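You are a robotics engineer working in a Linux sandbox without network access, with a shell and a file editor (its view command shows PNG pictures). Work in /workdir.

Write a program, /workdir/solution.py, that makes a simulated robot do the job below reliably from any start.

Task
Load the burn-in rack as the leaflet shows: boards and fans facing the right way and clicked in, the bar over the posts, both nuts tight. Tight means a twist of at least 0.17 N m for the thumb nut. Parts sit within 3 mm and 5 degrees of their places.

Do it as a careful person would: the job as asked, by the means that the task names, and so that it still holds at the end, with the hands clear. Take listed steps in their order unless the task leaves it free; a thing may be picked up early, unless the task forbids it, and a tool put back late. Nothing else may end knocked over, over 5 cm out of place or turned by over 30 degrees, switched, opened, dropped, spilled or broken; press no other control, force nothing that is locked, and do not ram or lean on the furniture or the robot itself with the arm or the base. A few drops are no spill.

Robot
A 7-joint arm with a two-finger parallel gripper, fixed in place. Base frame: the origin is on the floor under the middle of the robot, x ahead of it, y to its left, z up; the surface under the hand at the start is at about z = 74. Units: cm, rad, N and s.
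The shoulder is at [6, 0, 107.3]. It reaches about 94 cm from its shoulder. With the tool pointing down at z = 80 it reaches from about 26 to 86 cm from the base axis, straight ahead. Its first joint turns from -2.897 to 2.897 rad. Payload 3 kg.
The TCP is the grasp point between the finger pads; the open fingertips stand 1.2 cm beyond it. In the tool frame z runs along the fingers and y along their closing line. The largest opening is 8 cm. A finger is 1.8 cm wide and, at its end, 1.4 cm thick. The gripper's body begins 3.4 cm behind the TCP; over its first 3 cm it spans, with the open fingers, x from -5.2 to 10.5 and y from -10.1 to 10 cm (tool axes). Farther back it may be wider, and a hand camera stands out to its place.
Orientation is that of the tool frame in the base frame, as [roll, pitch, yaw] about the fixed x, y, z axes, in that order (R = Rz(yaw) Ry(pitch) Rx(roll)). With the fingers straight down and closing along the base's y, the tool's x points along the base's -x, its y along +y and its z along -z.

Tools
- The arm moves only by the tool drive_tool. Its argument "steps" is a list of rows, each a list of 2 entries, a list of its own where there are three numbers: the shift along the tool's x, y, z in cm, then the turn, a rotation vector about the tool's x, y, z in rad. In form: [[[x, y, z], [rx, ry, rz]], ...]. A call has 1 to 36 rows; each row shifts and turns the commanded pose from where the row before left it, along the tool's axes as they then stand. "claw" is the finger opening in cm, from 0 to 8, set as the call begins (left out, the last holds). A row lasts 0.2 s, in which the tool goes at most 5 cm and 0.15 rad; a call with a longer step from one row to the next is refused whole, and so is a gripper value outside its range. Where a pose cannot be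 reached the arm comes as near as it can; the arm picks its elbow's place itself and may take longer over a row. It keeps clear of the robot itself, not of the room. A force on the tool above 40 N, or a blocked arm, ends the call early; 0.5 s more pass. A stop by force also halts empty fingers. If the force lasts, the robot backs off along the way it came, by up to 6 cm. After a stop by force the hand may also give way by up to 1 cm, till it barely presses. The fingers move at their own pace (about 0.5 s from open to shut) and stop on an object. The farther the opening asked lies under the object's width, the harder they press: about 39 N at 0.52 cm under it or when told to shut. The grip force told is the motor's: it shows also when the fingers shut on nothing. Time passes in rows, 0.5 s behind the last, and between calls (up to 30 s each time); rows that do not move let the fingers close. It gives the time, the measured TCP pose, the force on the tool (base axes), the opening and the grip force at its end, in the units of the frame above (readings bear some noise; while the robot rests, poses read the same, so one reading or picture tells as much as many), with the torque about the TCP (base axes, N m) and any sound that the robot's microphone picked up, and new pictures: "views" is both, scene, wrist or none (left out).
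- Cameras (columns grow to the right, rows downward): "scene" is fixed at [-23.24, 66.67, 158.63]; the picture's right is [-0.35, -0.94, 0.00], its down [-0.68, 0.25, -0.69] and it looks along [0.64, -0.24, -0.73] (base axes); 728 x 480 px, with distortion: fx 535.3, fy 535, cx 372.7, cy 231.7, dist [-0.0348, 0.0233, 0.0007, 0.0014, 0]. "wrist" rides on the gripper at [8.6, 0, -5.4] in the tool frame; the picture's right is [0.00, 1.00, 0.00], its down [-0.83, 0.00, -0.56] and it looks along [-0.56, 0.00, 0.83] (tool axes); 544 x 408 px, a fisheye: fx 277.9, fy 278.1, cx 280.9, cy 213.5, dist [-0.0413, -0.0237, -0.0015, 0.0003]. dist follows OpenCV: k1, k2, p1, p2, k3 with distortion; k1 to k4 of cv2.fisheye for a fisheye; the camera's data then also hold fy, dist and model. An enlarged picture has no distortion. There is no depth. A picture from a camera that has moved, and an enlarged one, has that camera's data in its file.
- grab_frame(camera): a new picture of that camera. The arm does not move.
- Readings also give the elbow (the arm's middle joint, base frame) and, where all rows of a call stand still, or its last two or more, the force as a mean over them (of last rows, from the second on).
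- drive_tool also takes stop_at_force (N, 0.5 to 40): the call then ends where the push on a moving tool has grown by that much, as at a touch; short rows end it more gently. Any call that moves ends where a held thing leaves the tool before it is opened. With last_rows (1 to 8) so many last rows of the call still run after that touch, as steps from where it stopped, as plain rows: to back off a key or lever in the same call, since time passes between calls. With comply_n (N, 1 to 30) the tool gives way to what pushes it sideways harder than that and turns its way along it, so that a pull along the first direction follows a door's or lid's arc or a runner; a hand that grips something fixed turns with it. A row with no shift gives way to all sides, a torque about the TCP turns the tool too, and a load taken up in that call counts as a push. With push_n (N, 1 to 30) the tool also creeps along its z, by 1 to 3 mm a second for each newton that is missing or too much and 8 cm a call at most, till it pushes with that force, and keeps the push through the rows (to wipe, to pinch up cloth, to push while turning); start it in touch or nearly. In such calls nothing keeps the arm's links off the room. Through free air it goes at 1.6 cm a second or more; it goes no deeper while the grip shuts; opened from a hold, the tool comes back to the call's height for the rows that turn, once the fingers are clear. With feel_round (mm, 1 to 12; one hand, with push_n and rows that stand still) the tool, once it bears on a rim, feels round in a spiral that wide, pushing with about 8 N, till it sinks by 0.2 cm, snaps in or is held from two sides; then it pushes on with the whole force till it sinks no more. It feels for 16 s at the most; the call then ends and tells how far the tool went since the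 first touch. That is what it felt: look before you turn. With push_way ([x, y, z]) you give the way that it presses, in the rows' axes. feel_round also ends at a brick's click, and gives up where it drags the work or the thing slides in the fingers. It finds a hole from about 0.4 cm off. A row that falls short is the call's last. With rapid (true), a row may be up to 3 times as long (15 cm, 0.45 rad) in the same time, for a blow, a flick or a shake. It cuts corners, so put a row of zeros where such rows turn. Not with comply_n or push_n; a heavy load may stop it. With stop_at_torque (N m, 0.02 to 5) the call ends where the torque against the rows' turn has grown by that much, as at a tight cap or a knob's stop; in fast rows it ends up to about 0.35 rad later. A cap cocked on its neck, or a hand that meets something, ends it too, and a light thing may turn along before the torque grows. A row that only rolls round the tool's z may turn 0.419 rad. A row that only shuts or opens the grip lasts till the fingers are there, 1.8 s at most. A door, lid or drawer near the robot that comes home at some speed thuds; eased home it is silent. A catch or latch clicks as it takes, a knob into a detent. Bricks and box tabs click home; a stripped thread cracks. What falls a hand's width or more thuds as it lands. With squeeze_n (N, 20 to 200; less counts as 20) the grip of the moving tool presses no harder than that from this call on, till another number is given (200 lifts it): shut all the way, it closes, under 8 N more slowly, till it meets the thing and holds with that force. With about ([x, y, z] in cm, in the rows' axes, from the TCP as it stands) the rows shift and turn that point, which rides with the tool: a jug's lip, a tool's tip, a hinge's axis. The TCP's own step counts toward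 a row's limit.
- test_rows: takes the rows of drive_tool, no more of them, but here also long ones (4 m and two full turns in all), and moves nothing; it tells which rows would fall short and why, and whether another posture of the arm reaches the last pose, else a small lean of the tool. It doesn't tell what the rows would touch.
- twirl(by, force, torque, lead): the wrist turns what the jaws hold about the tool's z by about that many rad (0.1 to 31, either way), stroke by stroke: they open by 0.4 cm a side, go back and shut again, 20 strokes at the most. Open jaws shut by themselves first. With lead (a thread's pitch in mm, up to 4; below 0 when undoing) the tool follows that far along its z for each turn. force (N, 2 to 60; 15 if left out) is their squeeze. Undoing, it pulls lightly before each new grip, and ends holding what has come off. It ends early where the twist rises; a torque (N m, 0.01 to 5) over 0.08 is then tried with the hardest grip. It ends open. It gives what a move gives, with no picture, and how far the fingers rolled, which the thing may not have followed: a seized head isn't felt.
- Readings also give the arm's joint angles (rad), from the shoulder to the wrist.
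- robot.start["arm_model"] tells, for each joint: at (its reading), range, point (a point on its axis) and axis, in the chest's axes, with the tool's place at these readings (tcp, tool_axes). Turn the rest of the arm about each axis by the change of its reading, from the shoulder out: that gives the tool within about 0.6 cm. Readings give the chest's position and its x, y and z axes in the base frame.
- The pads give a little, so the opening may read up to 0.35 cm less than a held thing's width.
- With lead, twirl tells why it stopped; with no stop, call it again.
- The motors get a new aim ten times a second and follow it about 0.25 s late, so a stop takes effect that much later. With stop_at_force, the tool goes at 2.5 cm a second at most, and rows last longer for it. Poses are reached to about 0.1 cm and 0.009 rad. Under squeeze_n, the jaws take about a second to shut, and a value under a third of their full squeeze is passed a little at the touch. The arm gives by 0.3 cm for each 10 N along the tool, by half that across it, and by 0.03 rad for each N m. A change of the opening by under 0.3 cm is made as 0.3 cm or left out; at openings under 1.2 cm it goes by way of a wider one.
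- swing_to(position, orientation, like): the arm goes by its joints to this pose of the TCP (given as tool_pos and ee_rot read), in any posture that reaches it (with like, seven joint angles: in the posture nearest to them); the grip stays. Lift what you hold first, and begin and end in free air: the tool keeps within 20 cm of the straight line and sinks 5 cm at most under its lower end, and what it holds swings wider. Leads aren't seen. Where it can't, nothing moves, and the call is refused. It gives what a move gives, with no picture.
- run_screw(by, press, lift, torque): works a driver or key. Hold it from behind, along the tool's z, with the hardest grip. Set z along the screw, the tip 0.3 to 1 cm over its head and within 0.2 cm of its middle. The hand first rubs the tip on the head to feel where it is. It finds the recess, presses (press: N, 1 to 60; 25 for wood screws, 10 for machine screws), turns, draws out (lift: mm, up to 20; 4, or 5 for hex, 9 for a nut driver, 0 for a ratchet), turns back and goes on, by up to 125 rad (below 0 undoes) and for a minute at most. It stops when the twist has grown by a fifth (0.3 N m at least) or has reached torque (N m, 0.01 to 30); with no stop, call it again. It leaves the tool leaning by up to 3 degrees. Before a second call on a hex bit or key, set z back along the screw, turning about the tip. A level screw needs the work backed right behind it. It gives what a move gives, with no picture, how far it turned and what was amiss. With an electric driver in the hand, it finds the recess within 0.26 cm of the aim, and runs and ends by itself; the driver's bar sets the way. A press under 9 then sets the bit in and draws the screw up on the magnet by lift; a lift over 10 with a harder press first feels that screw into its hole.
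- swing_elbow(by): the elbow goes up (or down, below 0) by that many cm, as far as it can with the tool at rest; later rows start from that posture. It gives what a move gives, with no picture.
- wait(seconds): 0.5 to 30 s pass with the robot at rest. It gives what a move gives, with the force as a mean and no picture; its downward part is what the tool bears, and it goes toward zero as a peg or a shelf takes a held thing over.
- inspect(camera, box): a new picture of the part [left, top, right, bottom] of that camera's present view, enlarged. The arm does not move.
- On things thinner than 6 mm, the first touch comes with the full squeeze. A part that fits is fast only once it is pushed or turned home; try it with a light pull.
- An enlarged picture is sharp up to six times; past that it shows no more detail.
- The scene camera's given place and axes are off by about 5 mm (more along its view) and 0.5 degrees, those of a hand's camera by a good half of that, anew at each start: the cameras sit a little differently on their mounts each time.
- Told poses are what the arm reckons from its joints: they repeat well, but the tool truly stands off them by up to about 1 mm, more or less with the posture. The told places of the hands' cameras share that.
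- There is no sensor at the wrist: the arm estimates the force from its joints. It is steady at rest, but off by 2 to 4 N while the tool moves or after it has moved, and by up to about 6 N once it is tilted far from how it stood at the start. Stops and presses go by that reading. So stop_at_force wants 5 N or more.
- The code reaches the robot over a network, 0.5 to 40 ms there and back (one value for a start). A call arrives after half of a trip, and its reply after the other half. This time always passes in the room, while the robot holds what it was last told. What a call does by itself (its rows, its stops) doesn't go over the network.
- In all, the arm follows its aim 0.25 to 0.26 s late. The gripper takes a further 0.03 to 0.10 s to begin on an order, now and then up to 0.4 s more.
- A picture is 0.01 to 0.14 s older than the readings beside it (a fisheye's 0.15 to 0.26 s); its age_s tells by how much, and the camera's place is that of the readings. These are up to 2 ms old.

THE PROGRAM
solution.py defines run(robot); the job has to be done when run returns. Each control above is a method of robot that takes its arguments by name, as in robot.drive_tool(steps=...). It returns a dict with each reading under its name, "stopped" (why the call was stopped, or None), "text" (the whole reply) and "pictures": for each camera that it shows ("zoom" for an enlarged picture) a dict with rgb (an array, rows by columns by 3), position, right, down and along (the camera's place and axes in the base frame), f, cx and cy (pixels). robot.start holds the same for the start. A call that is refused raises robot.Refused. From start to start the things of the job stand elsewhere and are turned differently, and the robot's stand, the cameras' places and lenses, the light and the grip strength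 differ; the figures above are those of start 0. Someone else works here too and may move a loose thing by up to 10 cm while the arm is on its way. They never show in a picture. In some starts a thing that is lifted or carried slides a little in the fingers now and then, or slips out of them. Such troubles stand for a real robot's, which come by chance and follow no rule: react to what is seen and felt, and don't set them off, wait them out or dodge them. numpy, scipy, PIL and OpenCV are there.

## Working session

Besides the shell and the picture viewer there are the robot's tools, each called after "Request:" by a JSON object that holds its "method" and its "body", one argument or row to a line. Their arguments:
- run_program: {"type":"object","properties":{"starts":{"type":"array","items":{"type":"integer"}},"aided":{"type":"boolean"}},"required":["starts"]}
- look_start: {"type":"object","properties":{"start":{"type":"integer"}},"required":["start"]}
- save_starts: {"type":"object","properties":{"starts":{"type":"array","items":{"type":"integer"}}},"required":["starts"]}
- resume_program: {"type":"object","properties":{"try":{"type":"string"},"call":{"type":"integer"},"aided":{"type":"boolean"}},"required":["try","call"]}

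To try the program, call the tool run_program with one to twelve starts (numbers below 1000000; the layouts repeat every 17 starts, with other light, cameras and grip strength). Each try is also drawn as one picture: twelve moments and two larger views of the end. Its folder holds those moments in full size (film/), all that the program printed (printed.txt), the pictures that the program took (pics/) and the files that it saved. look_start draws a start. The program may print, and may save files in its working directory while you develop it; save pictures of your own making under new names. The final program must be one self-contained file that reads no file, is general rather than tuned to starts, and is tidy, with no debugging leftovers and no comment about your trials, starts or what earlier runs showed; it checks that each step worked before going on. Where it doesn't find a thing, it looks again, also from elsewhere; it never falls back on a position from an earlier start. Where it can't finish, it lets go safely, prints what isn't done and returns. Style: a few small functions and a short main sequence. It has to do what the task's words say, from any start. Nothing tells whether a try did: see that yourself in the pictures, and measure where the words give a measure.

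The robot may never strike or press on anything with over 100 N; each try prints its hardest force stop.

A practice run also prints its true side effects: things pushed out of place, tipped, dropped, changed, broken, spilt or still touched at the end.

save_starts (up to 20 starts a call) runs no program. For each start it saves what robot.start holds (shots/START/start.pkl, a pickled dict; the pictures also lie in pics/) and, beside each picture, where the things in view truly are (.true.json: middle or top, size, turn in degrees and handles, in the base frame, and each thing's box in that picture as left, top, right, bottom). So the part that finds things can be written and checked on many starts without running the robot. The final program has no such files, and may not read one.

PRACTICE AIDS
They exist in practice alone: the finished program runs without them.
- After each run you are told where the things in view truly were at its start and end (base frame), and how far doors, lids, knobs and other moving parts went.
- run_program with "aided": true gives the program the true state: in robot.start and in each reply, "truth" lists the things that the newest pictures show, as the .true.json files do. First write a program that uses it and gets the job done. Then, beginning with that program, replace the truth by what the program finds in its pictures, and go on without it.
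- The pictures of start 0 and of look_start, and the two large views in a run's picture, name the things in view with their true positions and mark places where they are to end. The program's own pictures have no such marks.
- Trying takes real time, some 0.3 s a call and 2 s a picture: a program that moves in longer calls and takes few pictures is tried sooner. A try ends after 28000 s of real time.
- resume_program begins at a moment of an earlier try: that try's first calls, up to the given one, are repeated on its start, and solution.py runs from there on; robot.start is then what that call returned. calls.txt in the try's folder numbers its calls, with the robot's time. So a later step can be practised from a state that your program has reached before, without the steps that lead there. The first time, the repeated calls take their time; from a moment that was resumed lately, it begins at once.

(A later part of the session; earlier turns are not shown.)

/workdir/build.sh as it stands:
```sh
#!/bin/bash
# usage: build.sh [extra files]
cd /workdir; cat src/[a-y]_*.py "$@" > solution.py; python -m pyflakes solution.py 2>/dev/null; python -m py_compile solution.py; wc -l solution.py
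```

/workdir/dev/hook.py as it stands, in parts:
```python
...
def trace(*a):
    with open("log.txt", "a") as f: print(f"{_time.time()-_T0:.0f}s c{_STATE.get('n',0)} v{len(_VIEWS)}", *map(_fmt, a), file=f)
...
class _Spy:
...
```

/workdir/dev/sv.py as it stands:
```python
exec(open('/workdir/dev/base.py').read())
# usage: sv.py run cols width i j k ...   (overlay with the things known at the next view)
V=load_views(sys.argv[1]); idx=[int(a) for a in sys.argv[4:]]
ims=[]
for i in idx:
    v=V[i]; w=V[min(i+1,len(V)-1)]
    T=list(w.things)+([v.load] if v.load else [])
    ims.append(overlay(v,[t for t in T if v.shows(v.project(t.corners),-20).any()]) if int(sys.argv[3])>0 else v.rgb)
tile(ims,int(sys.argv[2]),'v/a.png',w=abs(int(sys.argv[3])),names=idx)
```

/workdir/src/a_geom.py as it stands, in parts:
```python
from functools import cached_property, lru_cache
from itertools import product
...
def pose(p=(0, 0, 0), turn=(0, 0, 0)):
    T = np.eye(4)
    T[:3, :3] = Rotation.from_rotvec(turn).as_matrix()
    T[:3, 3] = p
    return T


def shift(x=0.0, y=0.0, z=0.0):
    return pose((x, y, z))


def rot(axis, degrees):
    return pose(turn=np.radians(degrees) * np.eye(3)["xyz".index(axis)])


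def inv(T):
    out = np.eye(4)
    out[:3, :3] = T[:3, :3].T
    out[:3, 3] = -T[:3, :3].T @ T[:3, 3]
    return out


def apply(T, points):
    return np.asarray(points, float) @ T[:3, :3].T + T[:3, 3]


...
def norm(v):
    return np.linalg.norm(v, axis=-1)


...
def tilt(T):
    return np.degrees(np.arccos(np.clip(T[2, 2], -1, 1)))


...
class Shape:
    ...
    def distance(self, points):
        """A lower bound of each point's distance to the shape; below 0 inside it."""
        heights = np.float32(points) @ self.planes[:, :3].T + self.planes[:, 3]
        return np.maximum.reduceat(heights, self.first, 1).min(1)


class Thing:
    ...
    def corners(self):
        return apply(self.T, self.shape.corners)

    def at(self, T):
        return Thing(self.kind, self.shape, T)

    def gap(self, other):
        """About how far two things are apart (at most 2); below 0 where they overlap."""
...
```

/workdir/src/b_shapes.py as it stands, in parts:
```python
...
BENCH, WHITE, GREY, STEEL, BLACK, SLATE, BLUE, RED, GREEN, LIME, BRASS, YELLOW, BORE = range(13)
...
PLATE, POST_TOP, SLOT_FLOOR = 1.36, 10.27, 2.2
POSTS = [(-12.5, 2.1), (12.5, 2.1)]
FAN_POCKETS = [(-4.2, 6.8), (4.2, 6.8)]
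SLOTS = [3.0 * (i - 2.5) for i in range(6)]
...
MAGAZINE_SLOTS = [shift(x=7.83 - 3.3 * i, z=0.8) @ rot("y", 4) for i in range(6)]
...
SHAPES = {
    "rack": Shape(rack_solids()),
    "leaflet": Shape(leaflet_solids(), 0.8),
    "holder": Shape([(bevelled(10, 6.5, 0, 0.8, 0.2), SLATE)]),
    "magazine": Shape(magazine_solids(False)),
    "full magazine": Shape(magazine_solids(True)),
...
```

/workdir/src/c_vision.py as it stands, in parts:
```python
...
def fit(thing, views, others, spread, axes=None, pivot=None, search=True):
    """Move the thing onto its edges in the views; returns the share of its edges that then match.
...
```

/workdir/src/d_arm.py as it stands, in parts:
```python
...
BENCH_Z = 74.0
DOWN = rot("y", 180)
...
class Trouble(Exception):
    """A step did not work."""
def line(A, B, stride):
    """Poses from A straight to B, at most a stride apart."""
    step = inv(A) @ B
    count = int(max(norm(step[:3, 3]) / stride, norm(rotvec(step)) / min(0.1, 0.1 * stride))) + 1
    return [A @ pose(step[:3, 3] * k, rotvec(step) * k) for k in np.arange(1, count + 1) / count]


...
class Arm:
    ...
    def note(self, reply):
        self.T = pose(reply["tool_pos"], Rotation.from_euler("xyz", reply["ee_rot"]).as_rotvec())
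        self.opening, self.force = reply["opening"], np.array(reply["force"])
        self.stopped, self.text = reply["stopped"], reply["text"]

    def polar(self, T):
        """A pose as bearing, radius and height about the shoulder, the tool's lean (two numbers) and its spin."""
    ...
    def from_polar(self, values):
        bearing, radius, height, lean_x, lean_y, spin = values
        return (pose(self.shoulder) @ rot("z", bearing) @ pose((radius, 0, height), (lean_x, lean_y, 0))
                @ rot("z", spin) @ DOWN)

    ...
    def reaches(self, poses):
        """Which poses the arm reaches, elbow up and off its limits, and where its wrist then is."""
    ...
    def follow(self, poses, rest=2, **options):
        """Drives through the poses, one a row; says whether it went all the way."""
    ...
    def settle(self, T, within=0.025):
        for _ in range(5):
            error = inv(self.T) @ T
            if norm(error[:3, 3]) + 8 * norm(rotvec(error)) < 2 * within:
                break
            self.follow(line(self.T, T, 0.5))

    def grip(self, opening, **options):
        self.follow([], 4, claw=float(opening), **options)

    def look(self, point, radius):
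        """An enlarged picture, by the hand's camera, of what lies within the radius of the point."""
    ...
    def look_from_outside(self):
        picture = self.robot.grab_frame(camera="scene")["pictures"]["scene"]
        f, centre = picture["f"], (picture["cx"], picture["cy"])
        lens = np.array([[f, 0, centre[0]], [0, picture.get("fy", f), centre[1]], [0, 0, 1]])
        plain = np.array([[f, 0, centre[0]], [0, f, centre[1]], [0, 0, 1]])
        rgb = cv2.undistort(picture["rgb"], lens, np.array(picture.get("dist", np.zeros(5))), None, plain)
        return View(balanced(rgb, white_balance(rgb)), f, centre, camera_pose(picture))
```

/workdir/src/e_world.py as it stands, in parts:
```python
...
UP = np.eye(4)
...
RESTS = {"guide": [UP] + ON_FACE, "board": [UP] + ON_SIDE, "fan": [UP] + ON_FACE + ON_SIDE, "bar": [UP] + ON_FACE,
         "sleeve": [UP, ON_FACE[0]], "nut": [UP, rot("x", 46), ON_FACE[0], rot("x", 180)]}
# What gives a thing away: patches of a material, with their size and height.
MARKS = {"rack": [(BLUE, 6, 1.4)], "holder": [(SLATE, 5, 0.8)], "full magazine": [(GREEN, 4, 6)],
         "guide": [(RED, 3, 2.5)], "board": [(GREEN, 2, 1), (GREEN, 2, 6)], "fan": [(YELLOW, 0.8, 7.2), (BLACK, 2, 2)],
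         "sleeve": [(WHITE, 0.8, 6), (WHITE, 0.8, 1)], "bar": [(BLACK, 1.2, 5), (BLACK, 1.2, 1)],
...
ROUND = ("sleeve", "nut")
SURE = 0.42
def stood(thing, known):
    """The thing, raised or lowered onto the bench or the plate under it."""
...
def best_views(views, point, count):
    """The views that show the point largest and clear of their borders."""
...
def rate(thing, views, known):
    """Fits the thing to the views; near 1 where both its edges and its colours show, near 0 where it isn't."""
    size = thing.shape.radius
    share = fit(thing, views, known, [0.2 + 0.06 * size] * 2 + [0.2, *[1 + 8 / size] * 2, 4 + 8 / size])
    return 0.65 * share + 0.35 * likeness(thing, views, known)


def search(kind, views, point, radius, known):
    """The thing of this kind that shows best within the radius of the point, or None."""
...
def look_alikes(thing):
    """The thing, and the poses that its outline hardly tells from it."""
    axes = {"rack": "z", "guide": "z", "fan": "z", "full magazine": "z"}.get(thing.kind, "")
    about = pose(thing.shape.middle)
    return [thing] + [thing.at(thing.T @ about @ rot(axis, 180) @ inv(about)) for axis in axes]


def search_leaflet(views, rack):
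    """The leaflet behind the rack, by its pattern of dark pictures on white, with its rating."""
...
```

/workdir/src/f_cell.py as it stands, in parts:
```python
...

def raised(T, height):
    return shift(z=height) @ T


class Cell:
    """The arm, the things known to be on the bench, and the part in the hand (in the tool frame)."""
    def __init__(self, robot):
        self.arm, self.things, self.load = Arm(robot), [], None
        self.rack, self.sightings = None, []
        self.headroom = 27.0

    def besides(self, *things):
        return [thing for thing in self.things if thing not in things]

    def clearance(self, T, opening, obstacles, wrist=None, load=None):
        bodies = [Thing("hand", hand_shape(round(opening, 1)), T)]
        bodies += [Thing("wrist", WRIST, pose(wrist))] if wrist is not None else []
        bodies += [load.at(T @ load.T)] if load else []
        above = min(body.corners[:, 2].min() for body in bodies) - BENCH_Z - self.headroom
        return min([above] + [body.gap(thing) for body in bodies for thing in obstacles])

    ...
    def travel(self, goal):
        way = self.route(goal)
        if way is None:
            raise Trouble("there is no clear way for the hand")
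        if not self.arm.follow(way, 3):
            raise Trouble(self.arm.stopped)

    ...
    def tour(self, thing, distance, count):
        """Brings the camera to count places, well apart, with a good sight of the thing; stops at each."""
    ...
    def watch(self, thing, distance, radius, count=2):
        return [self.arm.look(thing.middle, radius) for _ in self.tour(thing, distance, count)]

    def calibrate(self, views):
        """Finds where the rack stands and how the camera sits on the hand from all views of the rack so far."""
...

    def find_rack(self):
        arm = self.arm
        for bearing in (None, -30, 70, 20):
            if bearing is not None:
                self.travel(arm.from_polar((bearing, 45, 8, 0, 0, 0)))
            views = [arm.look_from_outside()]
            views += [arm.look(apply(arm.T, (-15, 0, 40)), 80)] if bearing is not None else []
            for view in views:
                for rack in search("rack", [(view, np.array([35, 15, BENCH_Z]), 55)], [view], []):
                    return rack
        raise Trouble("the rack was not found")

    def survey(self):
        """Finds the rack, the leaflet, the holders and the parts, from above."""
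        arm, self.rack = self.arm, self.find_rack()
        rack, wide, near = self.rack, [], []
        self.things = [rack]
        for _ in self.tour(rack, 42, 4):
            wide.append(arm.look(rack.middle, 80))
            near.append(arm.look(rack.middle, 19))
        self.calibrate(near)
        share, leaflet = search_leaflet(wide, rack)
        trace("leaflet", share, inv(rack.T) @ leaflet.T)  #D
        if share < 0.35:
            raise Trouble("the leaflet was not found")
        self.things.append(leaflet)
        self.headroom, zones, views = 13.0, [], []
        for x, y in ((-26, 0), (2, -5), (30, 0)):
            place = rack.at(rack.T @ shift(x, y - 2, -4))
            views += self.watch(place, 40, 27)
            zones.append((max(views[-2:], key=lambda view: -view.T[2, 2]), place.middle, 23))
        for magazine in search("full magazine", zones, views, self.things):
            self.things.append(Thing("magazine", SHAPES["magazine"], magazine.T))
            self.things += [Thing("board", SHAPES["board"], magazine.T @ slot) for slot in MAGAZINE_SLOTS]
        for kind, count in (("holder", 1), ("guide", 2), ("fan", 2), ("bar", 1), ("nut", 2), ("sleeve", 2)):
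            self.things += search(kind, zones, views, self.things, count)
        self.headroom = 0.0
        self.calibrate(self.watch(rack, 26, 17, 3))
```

```bash
cd /workdir && python - <<'EOF'
p='src/f_cell.py'; s=open(p).read()
old=s[s.index('    def find_rack'):]
new='''    def find_rack(self):
        """Finds the rack, roughly, by the fixed camera or else by the hand's."""
        arm = self.arm
        for bearing in (None, -30, 70, 20):
            if bearing is not None:
                self.travel(arm.from_polar((bearing, 45, 8, 0, 0, 0)))
            view = arm.look_from_outside() if bearing is None else arm.look(apply(arm.T, (-15, 0, 40)), 80)
            rack = search("rack", [view], np.array([35, 15]), 55, [])
            if rack:
                return rack
        raise Trouble("the rack was not found")

    def find_fixtures(self):
        """Finds the rack and the leaflet, keeping high above them."""
        arm, self.rack = self.arm, self.find_rack()
        self.things, wide, near = [self.rack], [], []
        for _ in self.tour(self.rack, 42, 4):
            wide.append(arm.look(self.rack.middle, 80))
            near.append(arm.look(self.rack.middle, 19))
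        self.calibrate(near)
        share, leaflet = search_leaflet(wide, self.rack)
        trace("leaflet", share, inv(self.rack.T) @ leaflet.T)  #D
        if share < 0.35:
            raise Trouble("the leaflet was not found")
        self.things.append(leaflet)
        self.fixed = list(self.things)

    def missing(self):
        return [kind for kind, count in STOCK.items() for _ in range(count - sum(t.kind == kind for t in self.things))]

    def take_stock(self, views):
        """Keeps the loose things that the views show where they were, and searches the views for the others."""
        for thing in self.besides(*self.fixed):
            sight = best_views(views, thing.middle, 3)
            if sight and rate(thing, sight, self.besides(thing)) < SURE + 0.08:
                trace("gone", thing)  #D
                self.things.remove(thing)
        if {"magazine", "board"} <= set(self.missing()) and not any(t.kind == "board" for t in self.things):
            full = search("full magazine", views, self.rack.middle, 52, self.things)
            if full:
                self.things.append(Thing("magazine", SHAPES["magazine"], full.T))
                self.things += [Thing("board", SHAPES["board"], full.T @ slot) for slot in MAGAZINE_SLOTS]
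        for kind in self.missing():
            self.things += filter(None, [search(kind, views, self.rack.middle, 52, self.things)])

    def survey(self):
        """Finds the loose things from above; while some are missing, looks again from other places."""
        self.headroom, views = 13.0, []
        for stations in STATIONS:
            for x, y in stations:
                views += self.watch(self.rack.at(self.rack.T @ shift(x, y - 2, -4)), 40, 27)
            self.take_stock(views)
            if not self.missing():
                break
        self.headroom = 0.0
        self.footprint += [thing.corners[:, :2] for thing in self.things]
        trace("surveyed", self.things[2:], "missing", self.missing())  #D
'''
s=s.replace(old,new)
s=s.replace('''        self.rack, self.sightings = None, []
''','''        self.rack, self.fixed, self.sightings, self.footprint = None, [], [], []
''')
s=s.replace('''def raised(T, height):''','''STOCK = {"magazine": 1, "holder": 1, "guide": 2, "board": 6, "fan": 2, "bar": 1, "nut": 2, "sleeve": 2}
STATIONS = [[(-26, 0), (2, -5), (30, 0)], [(38, -8), (30, 16), (0, 12), (-30, 12), (-14, -12), (14, -12)]]


def raised(T, height):''')
open(p,'w').write(s)
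p='src/e_world.py'; s=open(p).read()
s=s.replace('"full magazine": [(GREEN, 4, 6)],','"full magazine": [(GREEN, 4, 6)],\n         "magazine": [(SLATE, 4, 0.8)],')
open(p,'w').write(s)
p='src/a_geom.py'; s=open(p).read()
s=s.replace("from functools import","from collections import namedtuple\nfrom functools import")
open(p,'w').write(s)
EOF
cat > src/g_grasp.py <<'EOF'


# ------------------------------------------------------------------ choosing grasps

Grasp = namedtuple("Grasp", "name T width cost")
Hold = namedtuple("Hold", "cost grasp")
AROUND = range(0, 360, 30)
# Where the pads may close on each kind: the point, the turns of the hand about the part's upright, and the width.
GRIPS = {"guide": [((x, 0, 3.2), (0, 180), 1.18) for x in (0, -3, 3, -6, 6)],
         "board": [((0, -0.95, 8.1), (0, 180), 3.9)],
         "fan": [((0, 0, z), (90, 270), 5.98) for z in (5.7, 4.7)],
         "sleeve": [((0, 0, z), AROUND, 1.4) for z in (6.3, 5.2)],
         "bar": [((0, 0, 4.8), (0, 180), 1.2)],
         "nut": [((0, 0, z), AROUND, 2.42) for z in (2.0, 1.4)]}
APPROACH = 5.0


@lru_cache(None)
def grasps(kind):
    """The hand's poses in the part's frame; those that a symmetric part does not tell apart share a name."""
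    return [Grasp((i, pitch, None if kind in ROUND + ("bar",) else yaw),
                  shift(*point) @ rot("z", yaw) @ DOWN @ rot("y", pitch), width, 4 * i)
            for i, (point, yaws, width) in enumerate(GRIPS[kind]) for yaw in yaws
            for pitch in (0, -8, 8, -16, 16, -25, 25, -35, 35, -45, 45, -55, 55, -70, 70)]


def gape(grasp):
    return min(8.0, grasp.width + 1.1)


def holds(cell, part, others, rise=3.0):
    """The best grasp of each name by which the hand can take or leave the part where it is."""
    options = [grasp for grasp in grasps(part.kind) if tilt(part.T @ grasp.T @ DOWN) < 62]
    if not options:
        return {}
    ends = [part.T @ grasp.T for grasp in options]
    ways = [way for T in ends for way in (T, T @ shift(z=-APPROACH), raised(T, rise))]
    within, wrists = cell.arm.reaches(ways)
    found = {}
    for i in np.flatnonzero(within.reshape(-1, 3).all(1)):
        grasp, T = options[i], ends[i]
        cost = grasp.cost + tilt(T @ DOWN) + abs(cell.arm.polar(T)[5] - 45) / 60
        if grasp.name in found and found[grasp.name].cost < cost:
            continue
        room = min(cell.clearance(ways[k], gape(grasp), others, wrists[k]) for k in (3 * i, 3 * i + 1))
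        if room > 0.2 and cell.clearance(T, gape(grasp), [part]) > 0.15:
            hold = Hold(cost + 25 * max(0, 1 - room), grasp)
            found[grasp.name] = min(hold, found.get(grasp.name, hold), key=lambda option: option.cost)
    return found


def free_spots(cell, part):
    """A few places amid the known things with most room for the part, in easy reach."""
    others, hull = cell.besides(part), ConvexHull(np.vstack(cell.footprint)).equations
    spots = np.mgrid[-20:100:2, -80:100:2, 0:1].reshape(3, -1).T + (0, 0, BENCH_Z + 0.5)
    spots = spots[(spots[:, :2] @ hull[:, :2].T + hull[:, 2]).max(1) < -1]
    room = np.min([other.shape.distance(apply(inv(other.T), spots + (0, 0, z))) for other in others for z in (0, 2)], 0)
    merit = np.minimum(room, 9) - np.maximum(abs(norm((spots - cell.arm.shoulder)[:, :2]) - 55) - 8, 0) / 2
    for _ in range(4):
        spot = spots[merit.argmax()]
        merit[norm(spots - spot) < 8] = -99
        yield spot


def stopovers(cell, part):
    """Poses on free spots of the bench in which the part can be left and taken anew."""
    others = cell.besides(part)
    rests = [UP] + [rest for rest in RESTS[part.kind][1:] if rest[2, :3] @ part.T[2, :3] > 0.9 and tilt(part.T) > 70]
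    for spot in free_spots(cell, part):
        for rest in rests:
            for yaw in range(0, 1 if part.kind in ROUND and rest is UP else 360, 45):
                there = stood(part.at(pose(spot) @ rot("z", yaw) @ rest @ pose(-part.shape.middle)), [])
                if all(there.gap(other) > 1.5 for other in others):
                    yield there


def plan(cell, part, seat, rise, most_lean):
    """The next move toward the seat: a grasp, the hand's pose at the end, and whether that is at the seat."""
    others = cell.besides(part)
    here = holds(cell, part, others)
    last = {name: hold for name, hold in holds(cell, part.at(seat), others, rise).items() if abs(name[1]) <= most_lean}
    shared = [name for name in last if name in here]
    if shared:
        name = min(shared, key=lambda name: here[name].cost + 2 * last[name].cost)
        return here[name].grasp, seat @ last[name].grasp.T, True
    stops = [(there, holds(cell, there, others)) for there in stopovers(cell, part)]
    onward = {name: 2 * hold.cost for name, hold in last.items()}
    for _ in range(3):
        moves = [(min(stop[n].cost + onward[n] for n in stop if n in onward) + hold.cost + 50, name, there.T @ hold.grasp.T)
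                 for there, stop in stops if stop.keys() & onward.keys() for name, hold in stop.items()]
        first = [(cost + here[name].cost, name, T) for cost, name, T in moves if name in here]
        if first:
            _, name, T = min(first, key=lambda move: move[0])
            return here[name].grasp, T, False
        for cost, name, _ in moves:
            onward[name] = min(cost, onward.get(name, cost))
    raise Trouble(f"the hand finds no way to take a {part.kind}")
EOF
cat > src/h_job.py <<'EOF'


# ------------------------------------------------------------------ handling the parts

def size_up(cell, part):
    """Looks at a part from close by and corrects its pose; says whether it is still there."""
    size, others = part.shape.radius, cell.besides(part)
    views = cell.watch(part, 13 + size, size + 2)
    ratings = {thing: rate(thing, views, others) for thing in look_alikes(part.at(part.T))}
    if max(ratings.values()) < 0.7:
        found = search(part.kind, views, part.middle, 3, others)
        ratings.update({found: rate(found, views, others)} if found else {})
    best = max(ratings, key=ratings.get)
    trace("size_up", best, list(ratings.values()), best.middle - part.middle)  #D
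    part.T = best.T
    return ratings[best] > SURE


def fetch(cell, kind):
    """A loose part of this kind, as it stands now."""
    for _ in range(3):
        loose = [thing for thing in cell.besides(*cell.fixed) if thing.kind == kind]
        part = min(loose, key=lambda thing: norm(thing.middle - cell.arm.shoulder) + tilt(thing.T) / 3, default=None)
        if part and size_up(cell, part):
            return part
        cell.survey()
    raise Trouble(f"a {kind} was not found")


def pick(cell, part, grasp):
    arm = cell.arm
    arm.grip(gape(grasp))
    cell.travel(part.T @ grasp.T @ shift(z=-APPROACH))
    view, before = arm.look(part.middle, part.shape.radius + 1), part.T
    share = fit(part, [view], cell.besides(part), [0.2, 0.2, 0.03, 0.5, 0.5, 1])
    trace("hover", share, inv(before) @ part.T)  #D
    if share < 0.5:
        raise Trouble(f"the {part.kind} has moved")
    goal = part.T @ grasp.T
    arm.settle(goal @ shift(z=-APPROACH))
    if not arm.follow(line(arm.T, goal, 0.3), stop_at_force=8):
        raise Trouble(f"the hand met something on its way to the {part.kind}")
    arm.settle(goal, 0.04)
    arm.grip(0)
    if abs(arm.opening - grasp.width + 0.1) > 0.35:
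        raise Trouble(f"the fingers missed the {part.kind}")
    cell.things.remove(part)
    cell.load, cell.grasp = part.at(inv(grasp.T)), grasp
    arm.follow(line(arm.T, raised(arm.T, 2), 0.3), stop_at_force=20)
    study_load(cell)


def check_grip(cell):
    if cell.arm.opening < cell.grasp.width - 0.5:
        kind, cell.load = cell.load.kind, None
        raise Trouble(f"the {kind} has slipped out of the fingers")


def study_load(cell):
    """Corrects the pose of the part in the fingers by a picture, which it returns."""
    check_grip(cell)
    arm, load = cell.arm, cell.load
    view = arm.look(apply(arm.T, load.middle), load.shape.radius + 2)
    shares = {}
    for slack in (1, 4):
        held = load.at(arm.T @ load.T)
        spread = [0.15 * slack, 0.05, 0.15 * slack, 0.4, 1.5 * slack, 1]
        shares[held] = fit(held, [view], cell.things, spread, arm.T, arm.T[:3, 3]) - 0.02 * slack
        if shares[held] > 0.75:
            break
    held = max(shares, key=shares.get)
    trace("load", list(shares.values()), inv(arm.T) @ held.T @ cell.grasp.T)  #D
    if shares[held] < 0.4:
        raise Trouble(f"the {load.kind} does not lie in the fingers as it should")
    load.T = inv(arm.T) @ held.T
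    return view


def let_go(cell):
    """Opens the fingers and draws them off the part, which it returns."""
    arm, part = cell.arm, cell.load.at(cell.arm.T @ cell.load.T)
    arm.grip(gape(cell.grasp))
    cell.load = None
    cell.things.append(part)
    arm.follow(line(arm.T, arm.T @ shift(z=-APPROACH), 0.6))
    return part


def lower(cell, depth, force=7, stride=0.15):
    """Lowers the hand slowly till it bears on something; says whether it does."""
    arm = cell.arm
    return not arm.follow(line(arm.T, raised(arm.T, -depth), stride), stop_at_force=force)


def set_down(cell, place):
    """Leaves the part in the hand on the bench, in this pose."""
    cell.travel(raised(place, 2.5) @ inv(cell.load.T))
    study_load(cell)
    cell.arm.settle(raised(place, 0.5) @ inv(cell.load.T), 0.06)
    lower(cell, 1.2, 6, 0.1)
    let_go(cell)


def aim(cell, seat, height):
    """Brings the part to this height over its seat (given in the rack's frame), by a picture of both."""
    arm = cell.arm
    view = study_load(cell)
    held, rack = cell.load.at(arm.T @ cell.load.T), cell.rack.at(cell.rack.T)
    views = [view] if held.shape.radius > 8 else [view, arm.look(apply(rack.T, seat[:3, 3]), 14)]
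    share = fit(rack, views, cell.besides(cell.rack) + [held], [0.1, 0.1, 0.05, 0.1, 0.1, 0.2], pivot=apply(rack.T, seat[:3, 3]))
    goal = (rack.T if share > 0.5 else cell.rack.T) @ seat
    trace("aim", share, inv(cell.rack.T @ seat) @ goal, "off", inv(goal) @ held.T)  #D
    arm.settle(raised(goal, height) @ inv(cell.load.T))
    return goal


def insert(cell, seat, entry, force):
    """Lowers the part in the hand into its seat and presses it home."""
    arm = cell.arm
    cell.travel(raised(cell.rack.T @ seat, entry + 2) @ inv(cell.load.T))
    aim(cell, seat, entry + 0.5)
    for attempt in range(3):
        goal = aim(cell, seat, entry + 0.3)
        lower(cell, entry + 0.8)
        height = (inv(goal) @ arm.T @ cell.load.T)[2, 3]
        trace("lowered", height, inv(goal) @ arm.T @ cell.load.T, arm.force)  #D
        if height < entry - 0.35:
            break
        arm.settle(raised(goal, entry + 0.5) @ inv(cell.load.T), 0.06)
    else:
        raise Trouble(f"the {cell.load.kind} does not enter its seat")
    for f in force:  #D
        arm.follow([], 8, push_n=f)
        trace("pressed", f, inv(goal) @ arm.T @ cell.load.T, arm.force)  #D


def sits(cell, part, seat):
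    """Checks by a picture that a part is in its seat."""
    views = [cell.arm.look(part.middle, part.shape.radius + 5)]
    rack, part.T = cell.rack.at(cell.rack.T), cell.rack.T @ seat
    fit(rack, views, cell.besides(cell.rack), [0.1, 0.1, 0.05, 0.1, 0.1, 0.2], pivot=part.middle)
    share = fit(part, views, cell.besides(part), [0.15, 0.15, 0.25, 1, 1, 1])
    trace("sits", share, inv(rack.T @ seat) @ part.T)  #D
    return True


def tighten(cell, seat):
    arm = cell.arm
    cell.travel(raised(cell.rack.T @ seat, 3.2) @ inv(cell.load.T))
    aim(cell, seat, 1.7)
    goal = aim(cell, seat, 1.5)
    lower(cell, 1.0, 5, 0.06)
    trace("lowered", inv(goal) @ arm.T @ cell.load.T, arm.force)  #D
    for _ in range(5):
        arm.note(arm.robot.twirl(by=31, lead=1, torque=0.25))
        trace("twirl", inv(goal) @ arm.T @ cell.load.T, arm.force)  #D
        if (inv(goal) @ arm.T @ cell.load.T)[2, 3] < 0.1 and "twist" in arm.text: break


# ------------------------------------------------------------------ the job

Step = namedtuple("Step", "kind seat entry force")
JOB = ([Step("guide", shift(0, y, PLATE) @ rot("z", 180 * (y > 0)), 0.7, (5, 10)) for y in (3.25, -3.25)]
       + [Step("board", shift(x, 0, SLOT_FLOOR), 3.4, (6, 10, 15, 20, 25)) for x in SLOTS]
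       + [Step("fan", shift(x, y, PLATE), 0.7, (6, 10, 15, 20, 25)) for x, y in FAN_POCKETS]
       + [Step("sleeve", shift(x, y, PLATE), POST_TOP - PLATE, (5,)) for x, y in POSTS]
       + [Step("bar", shift(0, POSTS[0][1], 8.26), 2.0, (5, 10))]
       + [Step("nut", shift(x, y, 9.06), 1.2, ()) for x, y in POSTS])


def install(cell, step):
    for _ in range(4):
        part = fetch(cell, step.kind)
        grasp, end, final = plan(cell, part, cell.rack.T @ step.seat, step.entry + 2, 0 if step.kind == "nut" else 25)
        trace("plan", step.kind, grasp.name, final, end)  #D
        pick(cell, part, grasp)
        if not final:
            set_down(cell, end @ inv(grasp.T))
            continue
        seat = inv(cell.rack.T) @ end @ inv(grasp.T)
        if step.kind == "nut":
            tighten(cell, seat)
        else:
            insert(cell, seat, step.entry, step.force)
        part = let_go(cell)
        if sits(cell, part, seat):
            part.T = cell.rack.T @ seat
            cell.fixed.append(part)
            return


def run(robot):
    robot = _Spy(robot)  #D
    cell = Cell(robot)
    _STATE["cell"] = cell  #D
    cell.find_fixtures()
    cell.survey()
    cell.calibrate(cell.watch(cell.rack, 26, 17, 3))
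    for step in JOB:
        trace("=====", step.kind); checkpoint(cell, JOB.index(step) if 0 else [s is step for s in JOB].index(True))  #D
        install(cell, step)
EOF
cat >> dev/hook.py <<'EOF'
def checkpoint(cell, i):
    pickle.dump(dict(things=[(t.kind, t.T, t in cell.fixed) for t in cell.things], err=cell.arm.mount_error, gain=cell.arm.gain,
                     foot=cell.footprint, n=_STATE["n"]), open(f"cp{i}.pkl", "wb"))
EOF
./build.sh dev/hook.py; python - <<'EOF'
import pickle
d=pickle.load(open('/workdir/shots/2/start.pkl','rb')); print(d.keys()); print(d['arm_model']['range'])
EOF
```

```text
1309 solution.py
dict_keys(['stopped', 'text', 'time_s', 'tool_pos', 'ee_rot', 'force', 'moment', 'opening', 'gripper_force', 'joint angles', 'elbow', 'chest position', 'chest axes', 'pictures', 'arm_model'])
[[-2.86234, 2.86234], [-1.72788, 1.72788], [-2.86234, 2.86234], [0.10472, 3.03687], [-2.86234, 2.86234], [-0.57596, 3.12414], [-3.64774, 2.07694]]
```

Request:
{"method": "run_program", "body": {
  "starts": [2]
}}

```text
start 2: the program crashed; ended at 355 s after 151 calls; force stops 0; side effects: none; picture: runs/016_start2/film.png
truly, at the start (base frame, cm): card guide middle [73.4, 28.2, 76.1], turned 116.0 degrees; spacer sleeve middle [54.7, 20.3, 78.2], turned -49.0 degrees; card guide middle [51.2, 10.3, 76.1], turned 150.0 degrees; spacer sleeve middle [64.5, 9.0, 78.2], turned -49.0 degrees; hold-down bar middle [36.1, 31.7, 76.8], turned -53.0 degrees; burn-in board middle [15.7, 51.3, 79.4], turned -123.0 degrees; burn-in board middle [17.6, 54.0, 79.4], turned -123.0 degrees; burn-in board middle [19.4, 56.8, 79.4], turned -123.0 degrees; burn-in board middle [21.2, 59.5, 79.4], turned -123.0 degrees; burn-in board middle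 [23.0, 62.3, 79.4], turned -123.0 degrees; burn-in board middle [24.8, 65.1, 79.4], turned -123.0 degrees; cooling fan middle [62.0, 23.0, 78.2], turned -49.0 degrees; thumb nut middle [58.7, 18.4, 75.5], turned 150.0 degrees; cooling fan middle [68.3, 15.8, 78.2], turned -49.0 degrees; thumb nut middle [60.4, 13.3, 75.5], turned 7.0 degrees; fittings holder middle [62.2, 16.9, 75.1], turned -49.0 degrees
truly, at the end (base frame, cm): card guide middle [38.2, 38.2, 77.5], turned 135.0 degrees; card guide middle [42.8, 42.8, 77.5], turned -45.0 degrees; hold-down bar middle [36.1, 31.7, 76.8], turned -53.0 degrees; burn-in board middle [11.2, 48.3, 75.9], turned -41.0 degrees; burn-in board middle [17.6, 54.0, 79.4], turned -123.0 degrees; burn-in board middle [19.4, 56.8, 79.4], turned -123.0 degrees; burn-in board middle [21.2, 59.5, 79.4], turned -123.0 degrees; burn-in board middle [23.0, 62.3, 79.4], turned -123.0 degrees; burn-in board middle [24.8, 65.1, 79.4], turned -123.0 degrees; board holder middle [20.5, 58.6, 74.7], turned -33.0 degrees; leaflet middle [55.6, 65.0, 87.3], turned -65.0 degrees
Traceback (most recent call last):
  File "solution.py", line 1276, in run
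    install(cell, step)
    ~~~~~~~^^^^^^^^^^^^
  File "solution.py", line 1259, in install
    insert(cell, seat, step.entry, step.force)
    ~~~~~~^^^^^^^^^^^^^^^^^^^^^^^^^^^^^^^^^^^^
  File "solution.py", line 1195, in insert
    cell.travel(raised(cell.rack.T @ seat, entry + 2) @ inv(cell.load.T))
    ~~~~~~~~~~~^^^^^^^^^^^^^^^^^^^^^^^^^^^^^^^^^^^^^^^^^^^^^^^^^^^^^^^^^^
  File "solution.py", line 862, in travel
    raise Trouble(self.arm.stopped)
<run_path>.Trouble: stopped in row 5: the held thing left the tool; the commanded pose is now the measured one
```

```bash
cd /workdir && cut -c1-420 runs/016_start2/log.txt | tail -n +8
```

```text
33s c25 v14 search full magazine [0.72@21,59/0 0.34@20,58/2]
36s c25 v14 search holder [0.57@62,17/0 0.53@62,17/0 0.33@15,19/0 0.05@29,5/0]
39s c25 v14 search guide [0.89@73,28/1 0.71@73,28/1]
42s c25 v14 search guide [0.74@51,10/3 0.68@51,10/3]
60s c25 v14 search fan [0.57@62,23/1 0.52@62,23/1 0.33@62,23/1 0.33@64,20/90 0.33@64,20/90]
78s c25 v14 search fan [0.19@57,50/89 0.11@57,50/90 0.10@12,20/90 0.10@12,20/90 0.07@12,21/90]
101s c25 v14 search bar [0.56@36,32/0 0.56@36,32/0 0.33@-21,44/90 0.32@-21,44/90 0.25@50,69/90]
104s c25 v14 search nut [0.71@60,13/0 0.54@60,13/42 0.45@60,14/83]
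110s c25 v14 search nut [0.58@59,18/1 0.51@59,19/44 0.44@58,19/86 0.16@59,52/91 0.12@59,53/180]
113s c25 v14 search sleeve [0.70@64,9/0 0.53@55,20/2 0.05@49,23/89 -0.01@47,22/91]
121s c25 v14 search sleeve [0.53@55,20/2 0.46@55,20/4 0.05@49,23/89 0.00@53,67/90 0.00@52,66/0]
154s c50 v26 gone board<[23.09 62.29 79.4 ] yaw -124.2 tilt 3.5>
169s c50 v26 search board [0.32@50,63/2 0.30@20,2/1 0.28@-4,22/90 0.27@56,51/90 0.26@-1,25/3]
187s c50 v26 search fan [0.36@0,23/87 0.33@0,23/93 0.32@-0,23/92 0.32@-1,24/7 0.25@1,23/87]
187s c50 v26 surveyed [magazine<[20.56 58.56 74.7 ] yaw -123.9 tilt 0.4> board<[15.74 51.33 79.54] yaw -123.9 tilt 3.2> board<[17.59 54.05 79.52] yaw -124.2 tilt 3.3> board<[19.42 56.79 79.42] yaw -123.8 tilt 3.5> board<[21.25 59.54 79.41] yaw -123.8 tilt 3.4> board<[24.8  65.09 79.29] yaw -124.2 tilt 4.0> holder<[62.21 16.94 74.62] yaw 130.7 tilt 0.3> guide<[73.46 28.03 76.4 ] yaw -64.2 tilt 0.5> guide<[51.21 10.4  
196s c56 v29 calibrate 0.90 <[-0.01  0.08  0.06] r[-0.12 -0.05 -0.  ]>
196s c56 v29 calibrate 0.86 <[0.06 0.05 0.05] r[-0.05  0.05  0.01]>
196s c56 v29 calibrate 0.81 <[0.05 0.03 0.06] r[-0.23 -0.22 -0.06]>
196s c56 v29 calibrated <[0.21 0.05 0.29] r[-0.05 -0.05  0.41]> <[40.52 40.57 73.98] r[  0.01  -0.01 -45.66]> 0.03
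196s c56 v29 ===== guide
201s c60 v31 size_up guide<[51.21 10.36 76.17] yaw -30.3 tilt 1.3> [0.74 0.57] [ 0.   -0.04 -0.18]
202s c60 v31 plan guide (2, 0, 0) True <[40.74 44.98 78.54] r[-165.89   69.84   -0.01]>
204s c63 v32 hover 0.99 <[ 0.04  0.15 -0.03] r[-0.18 -0.07 -0.06]>
209s c73 v33 load [0.94] <[0.01 0.15 0.06] r[ 0.18 -0.46  0.32]>
216s c76 v34 load [0.87] <[-0.06  0.    0.03] r[ 0.04 -0.59  0.19]>
216s c76 v34 aim 0.75 <[-0.04  0.05  0.04] r[ 0.01  0.04 -0.11]> off <[ 0.13 -0.28  2.63] r[-0.01 -0.12  0.09]>
217s c78 v35 load [0.88] <[-0.04 -0.02  0.07] r[ 0.06 -0.44  0.38]>
217s c78 v35 aim 0.76 <[-0.04  0.04  0.05] r[ 0.01  0.05 -0.16]> off <[-0.04  0.    1.16] r[-0.02  0.02 -0.05]>
220s c84 v35   * drive_tool {'stop_at_force': 7} 237.30 [40.79 44.91 78.67] [0.10 -0.30 2.10] 1.15 stopped in row 11: the force on the tool changed by as much as was asked; the commanded pose now lies on the row's line, as far along as the tool got
220s c84 v35 lowered 0.01 <[-0.   -0.04  0.01] r[-0.02 -0.09 -0.05]> [ 0.1 -0.3  2.1]
221s c85 v35 pressed 5 <[ 0.01 -0.01  0.01] r[ 0.21 -0.09  0.06]> [0.7 0.8 2.2]
222s c86 v35 pressed 10 <[ 0.01 -0.03 -0.  ] r[ 0.21 -0.09  0.06]> [-0.8 -1.3  8.6]
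224s c89 v36 sits 0.92 <[ 0.03 -0.02  0.02] r[-0.22 -0.04 -0.03]>
224s c89 v36 ===== guide
228s c94 v38 size_up guide<[73.38 28.18 76.09] yaw -64.4 tilt 0.1> [0.93 0.83] [-0.09  0.16 -0.31]
230s c94 v38 plan guide (1, 0, 180) True <[36.09 40.44 78.54] r[-165.89   69.84   -0.01]>
232s c97 v39 hover 0.99 <[-0.02 -0.   -0.  ] r[-0.05  0.14 -0.04]>
237s c111 v40 load [0.96] <[0.02 0.02 0.01] r[-0.04 -0.03  0.29]>
240s c114 v41 load [0.92] <[ 0.03 -0.05  0.06] r[-0.14 -0.17  0.41]>
241s c114 v41 aim 0.75 <[ 0.1  -0.02  0.  ] r[-0.02 -0.01 -0.04]> off <[ 0.01 -0.08  2.79] r[-0.22  0.18  0.32]>
243s c120 v42 load [0.92] <[ 0.05 -0.03  0.01] r[-0.05  0.7   0.43]>
244s c120 v42 aim 0.66 <[0.12 0.   0.05] r[ 0.01 -0.   -0.09]> off <[ 0.02 -0.02  1.21] r[-0.1  -0.86 -0.29]>
246s c126 v42   * drive_tool {'stop_at_force': 7} 308.90 [36.12 40.37 78.61] [1.30 1.50 2.00] 1.13 stopped in row 10: the force on the tool changed by as much as was asked; the commanded pose now lies on the row's line, as far along as the tool got
246s c126 v42 lowered 0.03 <[ 0.02 -0.03  0.03] r[-0.39 -0.46 -0.05]> [1.3 1.5 2. ]
247s c127 v42 pressed 5 <[ 0.03 -0.03  0.03] r[-0.44 -0.41 -0.05]> [ 0.  -0.2  3.5]
247s c128 v42 pressed 10 <[ 0.03 -0.02  0.02] r[-0.33 -0.29 -0.05]> [-1.3 -1.7  8.9]
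249s c131 v43 sits 0.96 <[0.01 0.02 0.03] r[-0.1  -0.07 -0.14]>
249s c131 v43 ===== board
254s c135 v45 search board [0.53@16,51/4]
254s c135 v45 size_up board<[15.76 51.24 79.38] yaw -123.6 tilt 3.3> [0.60 0.59] [ 0.03 -0.09 -0.16]
254s c135 v45 plan board (0, 0, 180) True <[34.59 45.27 84.28] r[-165.89   69.84   -0.01]>
256s c138 v46 hover 0.94 <[-0.13 -0.06  0.  ] r[-0.12  0.1  -0.54]>
260s c150 v47 load [0.59 0.53] <[ 0.01  0.06 -0.04] r[ 0.47  0.06 -0.06]>
261s c151 v47   * drive_tool {} 355.40 [15.26 52.20 91.51] [-1.60 0.50 1.60] 0.00 stopped in row 5: the held thing left the tool; the commanded pose is now the measured one
```

View /workdir/runs/016_start2/film.png

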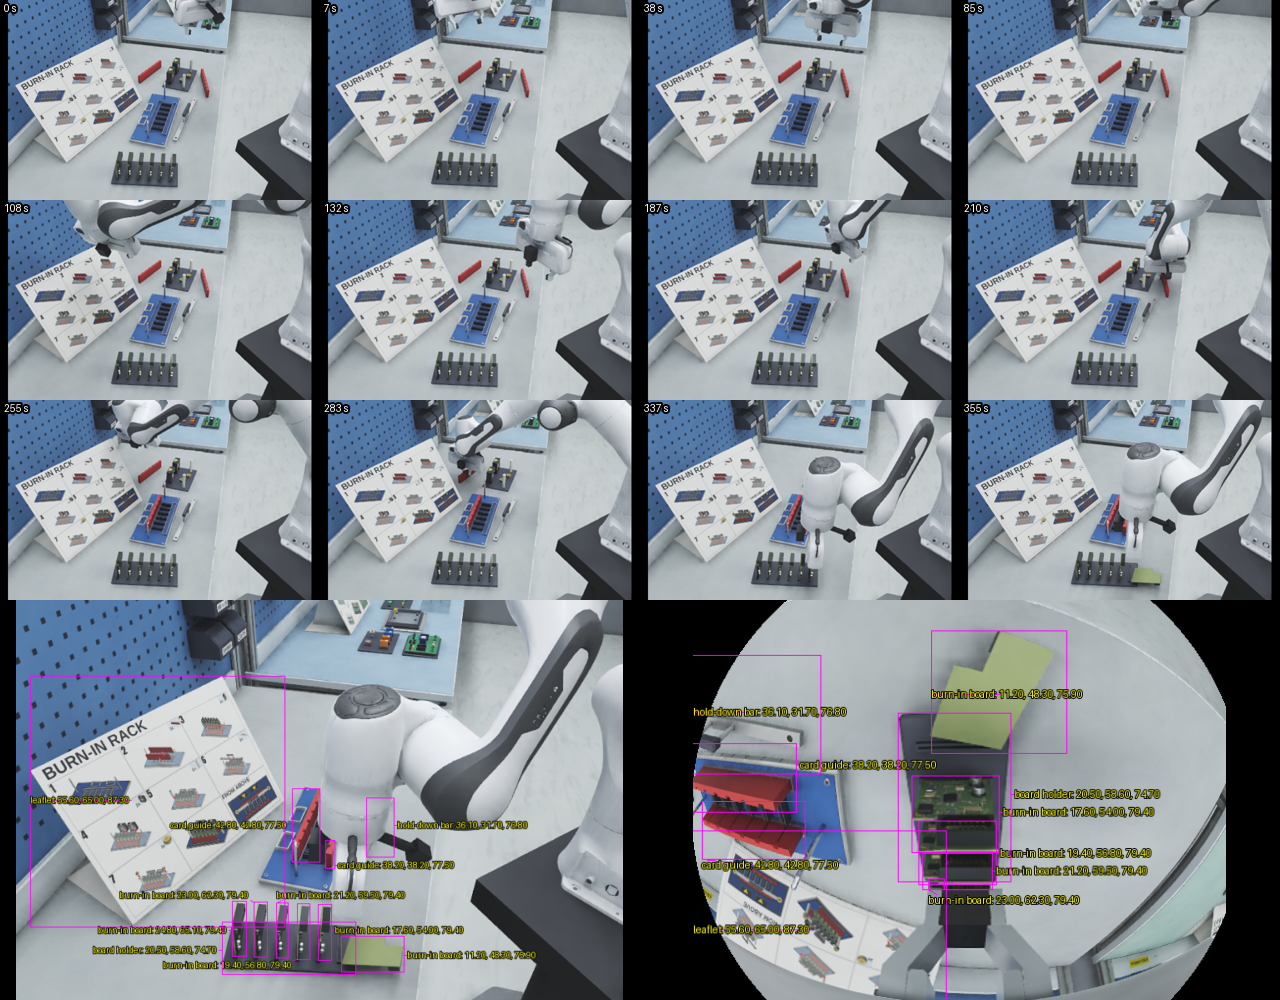

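```bash
cd /workdir && head -7 runs/016_start2/log.txt | cut -c1-200; python dev/sv.py 016_start2 3 520 12 13 42 44 46 47; sed -n '140,152p' runs/016_start2/calls.txt | cut -c1-200
```

```text
4s c1 v0 search rack [0.75@44,41/1 0.43@44,41/1 0.15@2,15/0 0.14@2,15/0]
11s c13 v8 calibrate 0.89 <[-1.77 -0.82  0.26] r[-0.19  0.34 -0.03]>
12s c13 v8 calibrate 0.84 <[-1.82 -0.96  0.12] r[-0.34  0.42 -0.26]>
12s c13 v8 calibrate 0.85 <[-1.57 -0.77  0.14] r[-0.36  0.32 -0.27]>
12s c13 v8 calibrate 0.85 <[-1.55 -0.48  0.16] r[-0.29  0.41 -0.25]>
12s c13 v8 calibrated <[0.12 0.14 0.25] r[0.06 0.11 0.19]> <[40.5  40.55 74.  ] r[  0.01  -0.01 -45.39]> 0.03
15s c13 v8 leaflet 0.73 <[-6.5  28.28 -0.03] r[ -0.27   0.23 -20.77]>
140 338.9 s drive_tool
141 340.0 s drive_tool
142 341.1 s drive_tool
143 342.2 s drive_tool
144 346.6 s drive_tool
145 347.7 s drive_tool
146 348.8 s drive_tool
147 349.9 s drive_tool
148 351.4 s drive_tool
149 353.7 s drive_tool
150 353.7 s inspect
151 355.4 s drive_toolTraceback (most recent call last):
  File "/workdir/dev/sv.py", line 6, in <module>
    v=V[i]; w=V[min(i+1,len(V)-1)]
      ~^^^
IndexError: list index out of range
```

View /workdir/v/a.png

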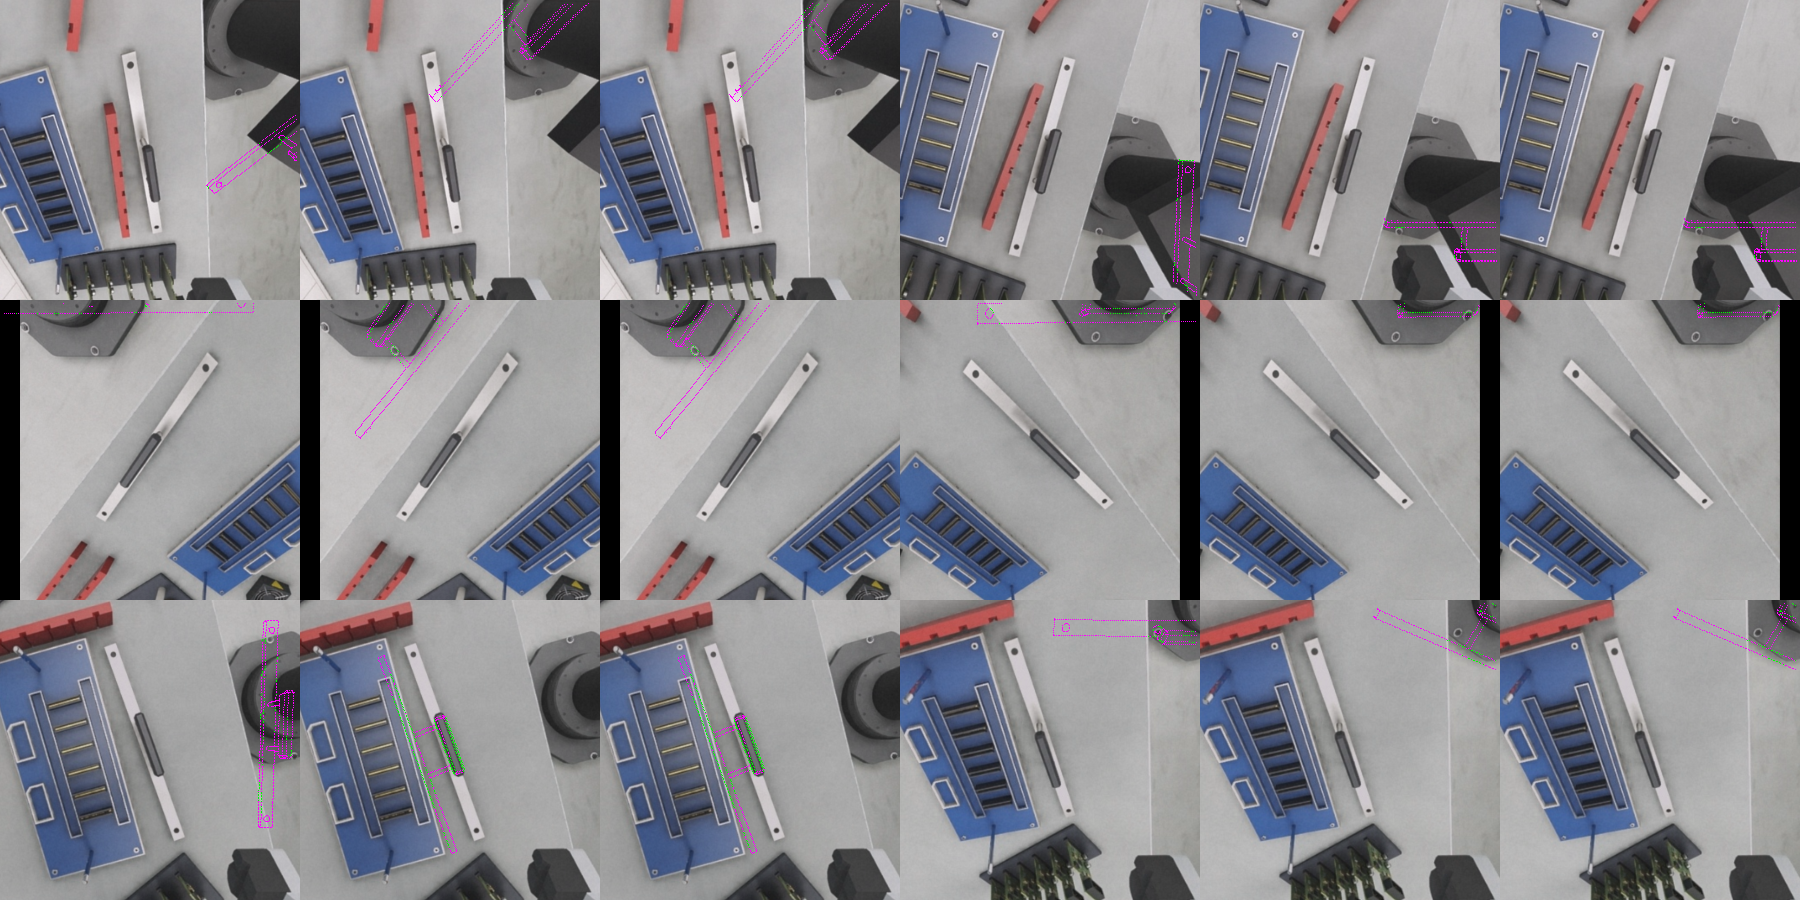

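```bash
cd /workdir && python dev/sv.py 016_start2 3 440 12 13 41 44 45 46
```

```text
(no output)
```

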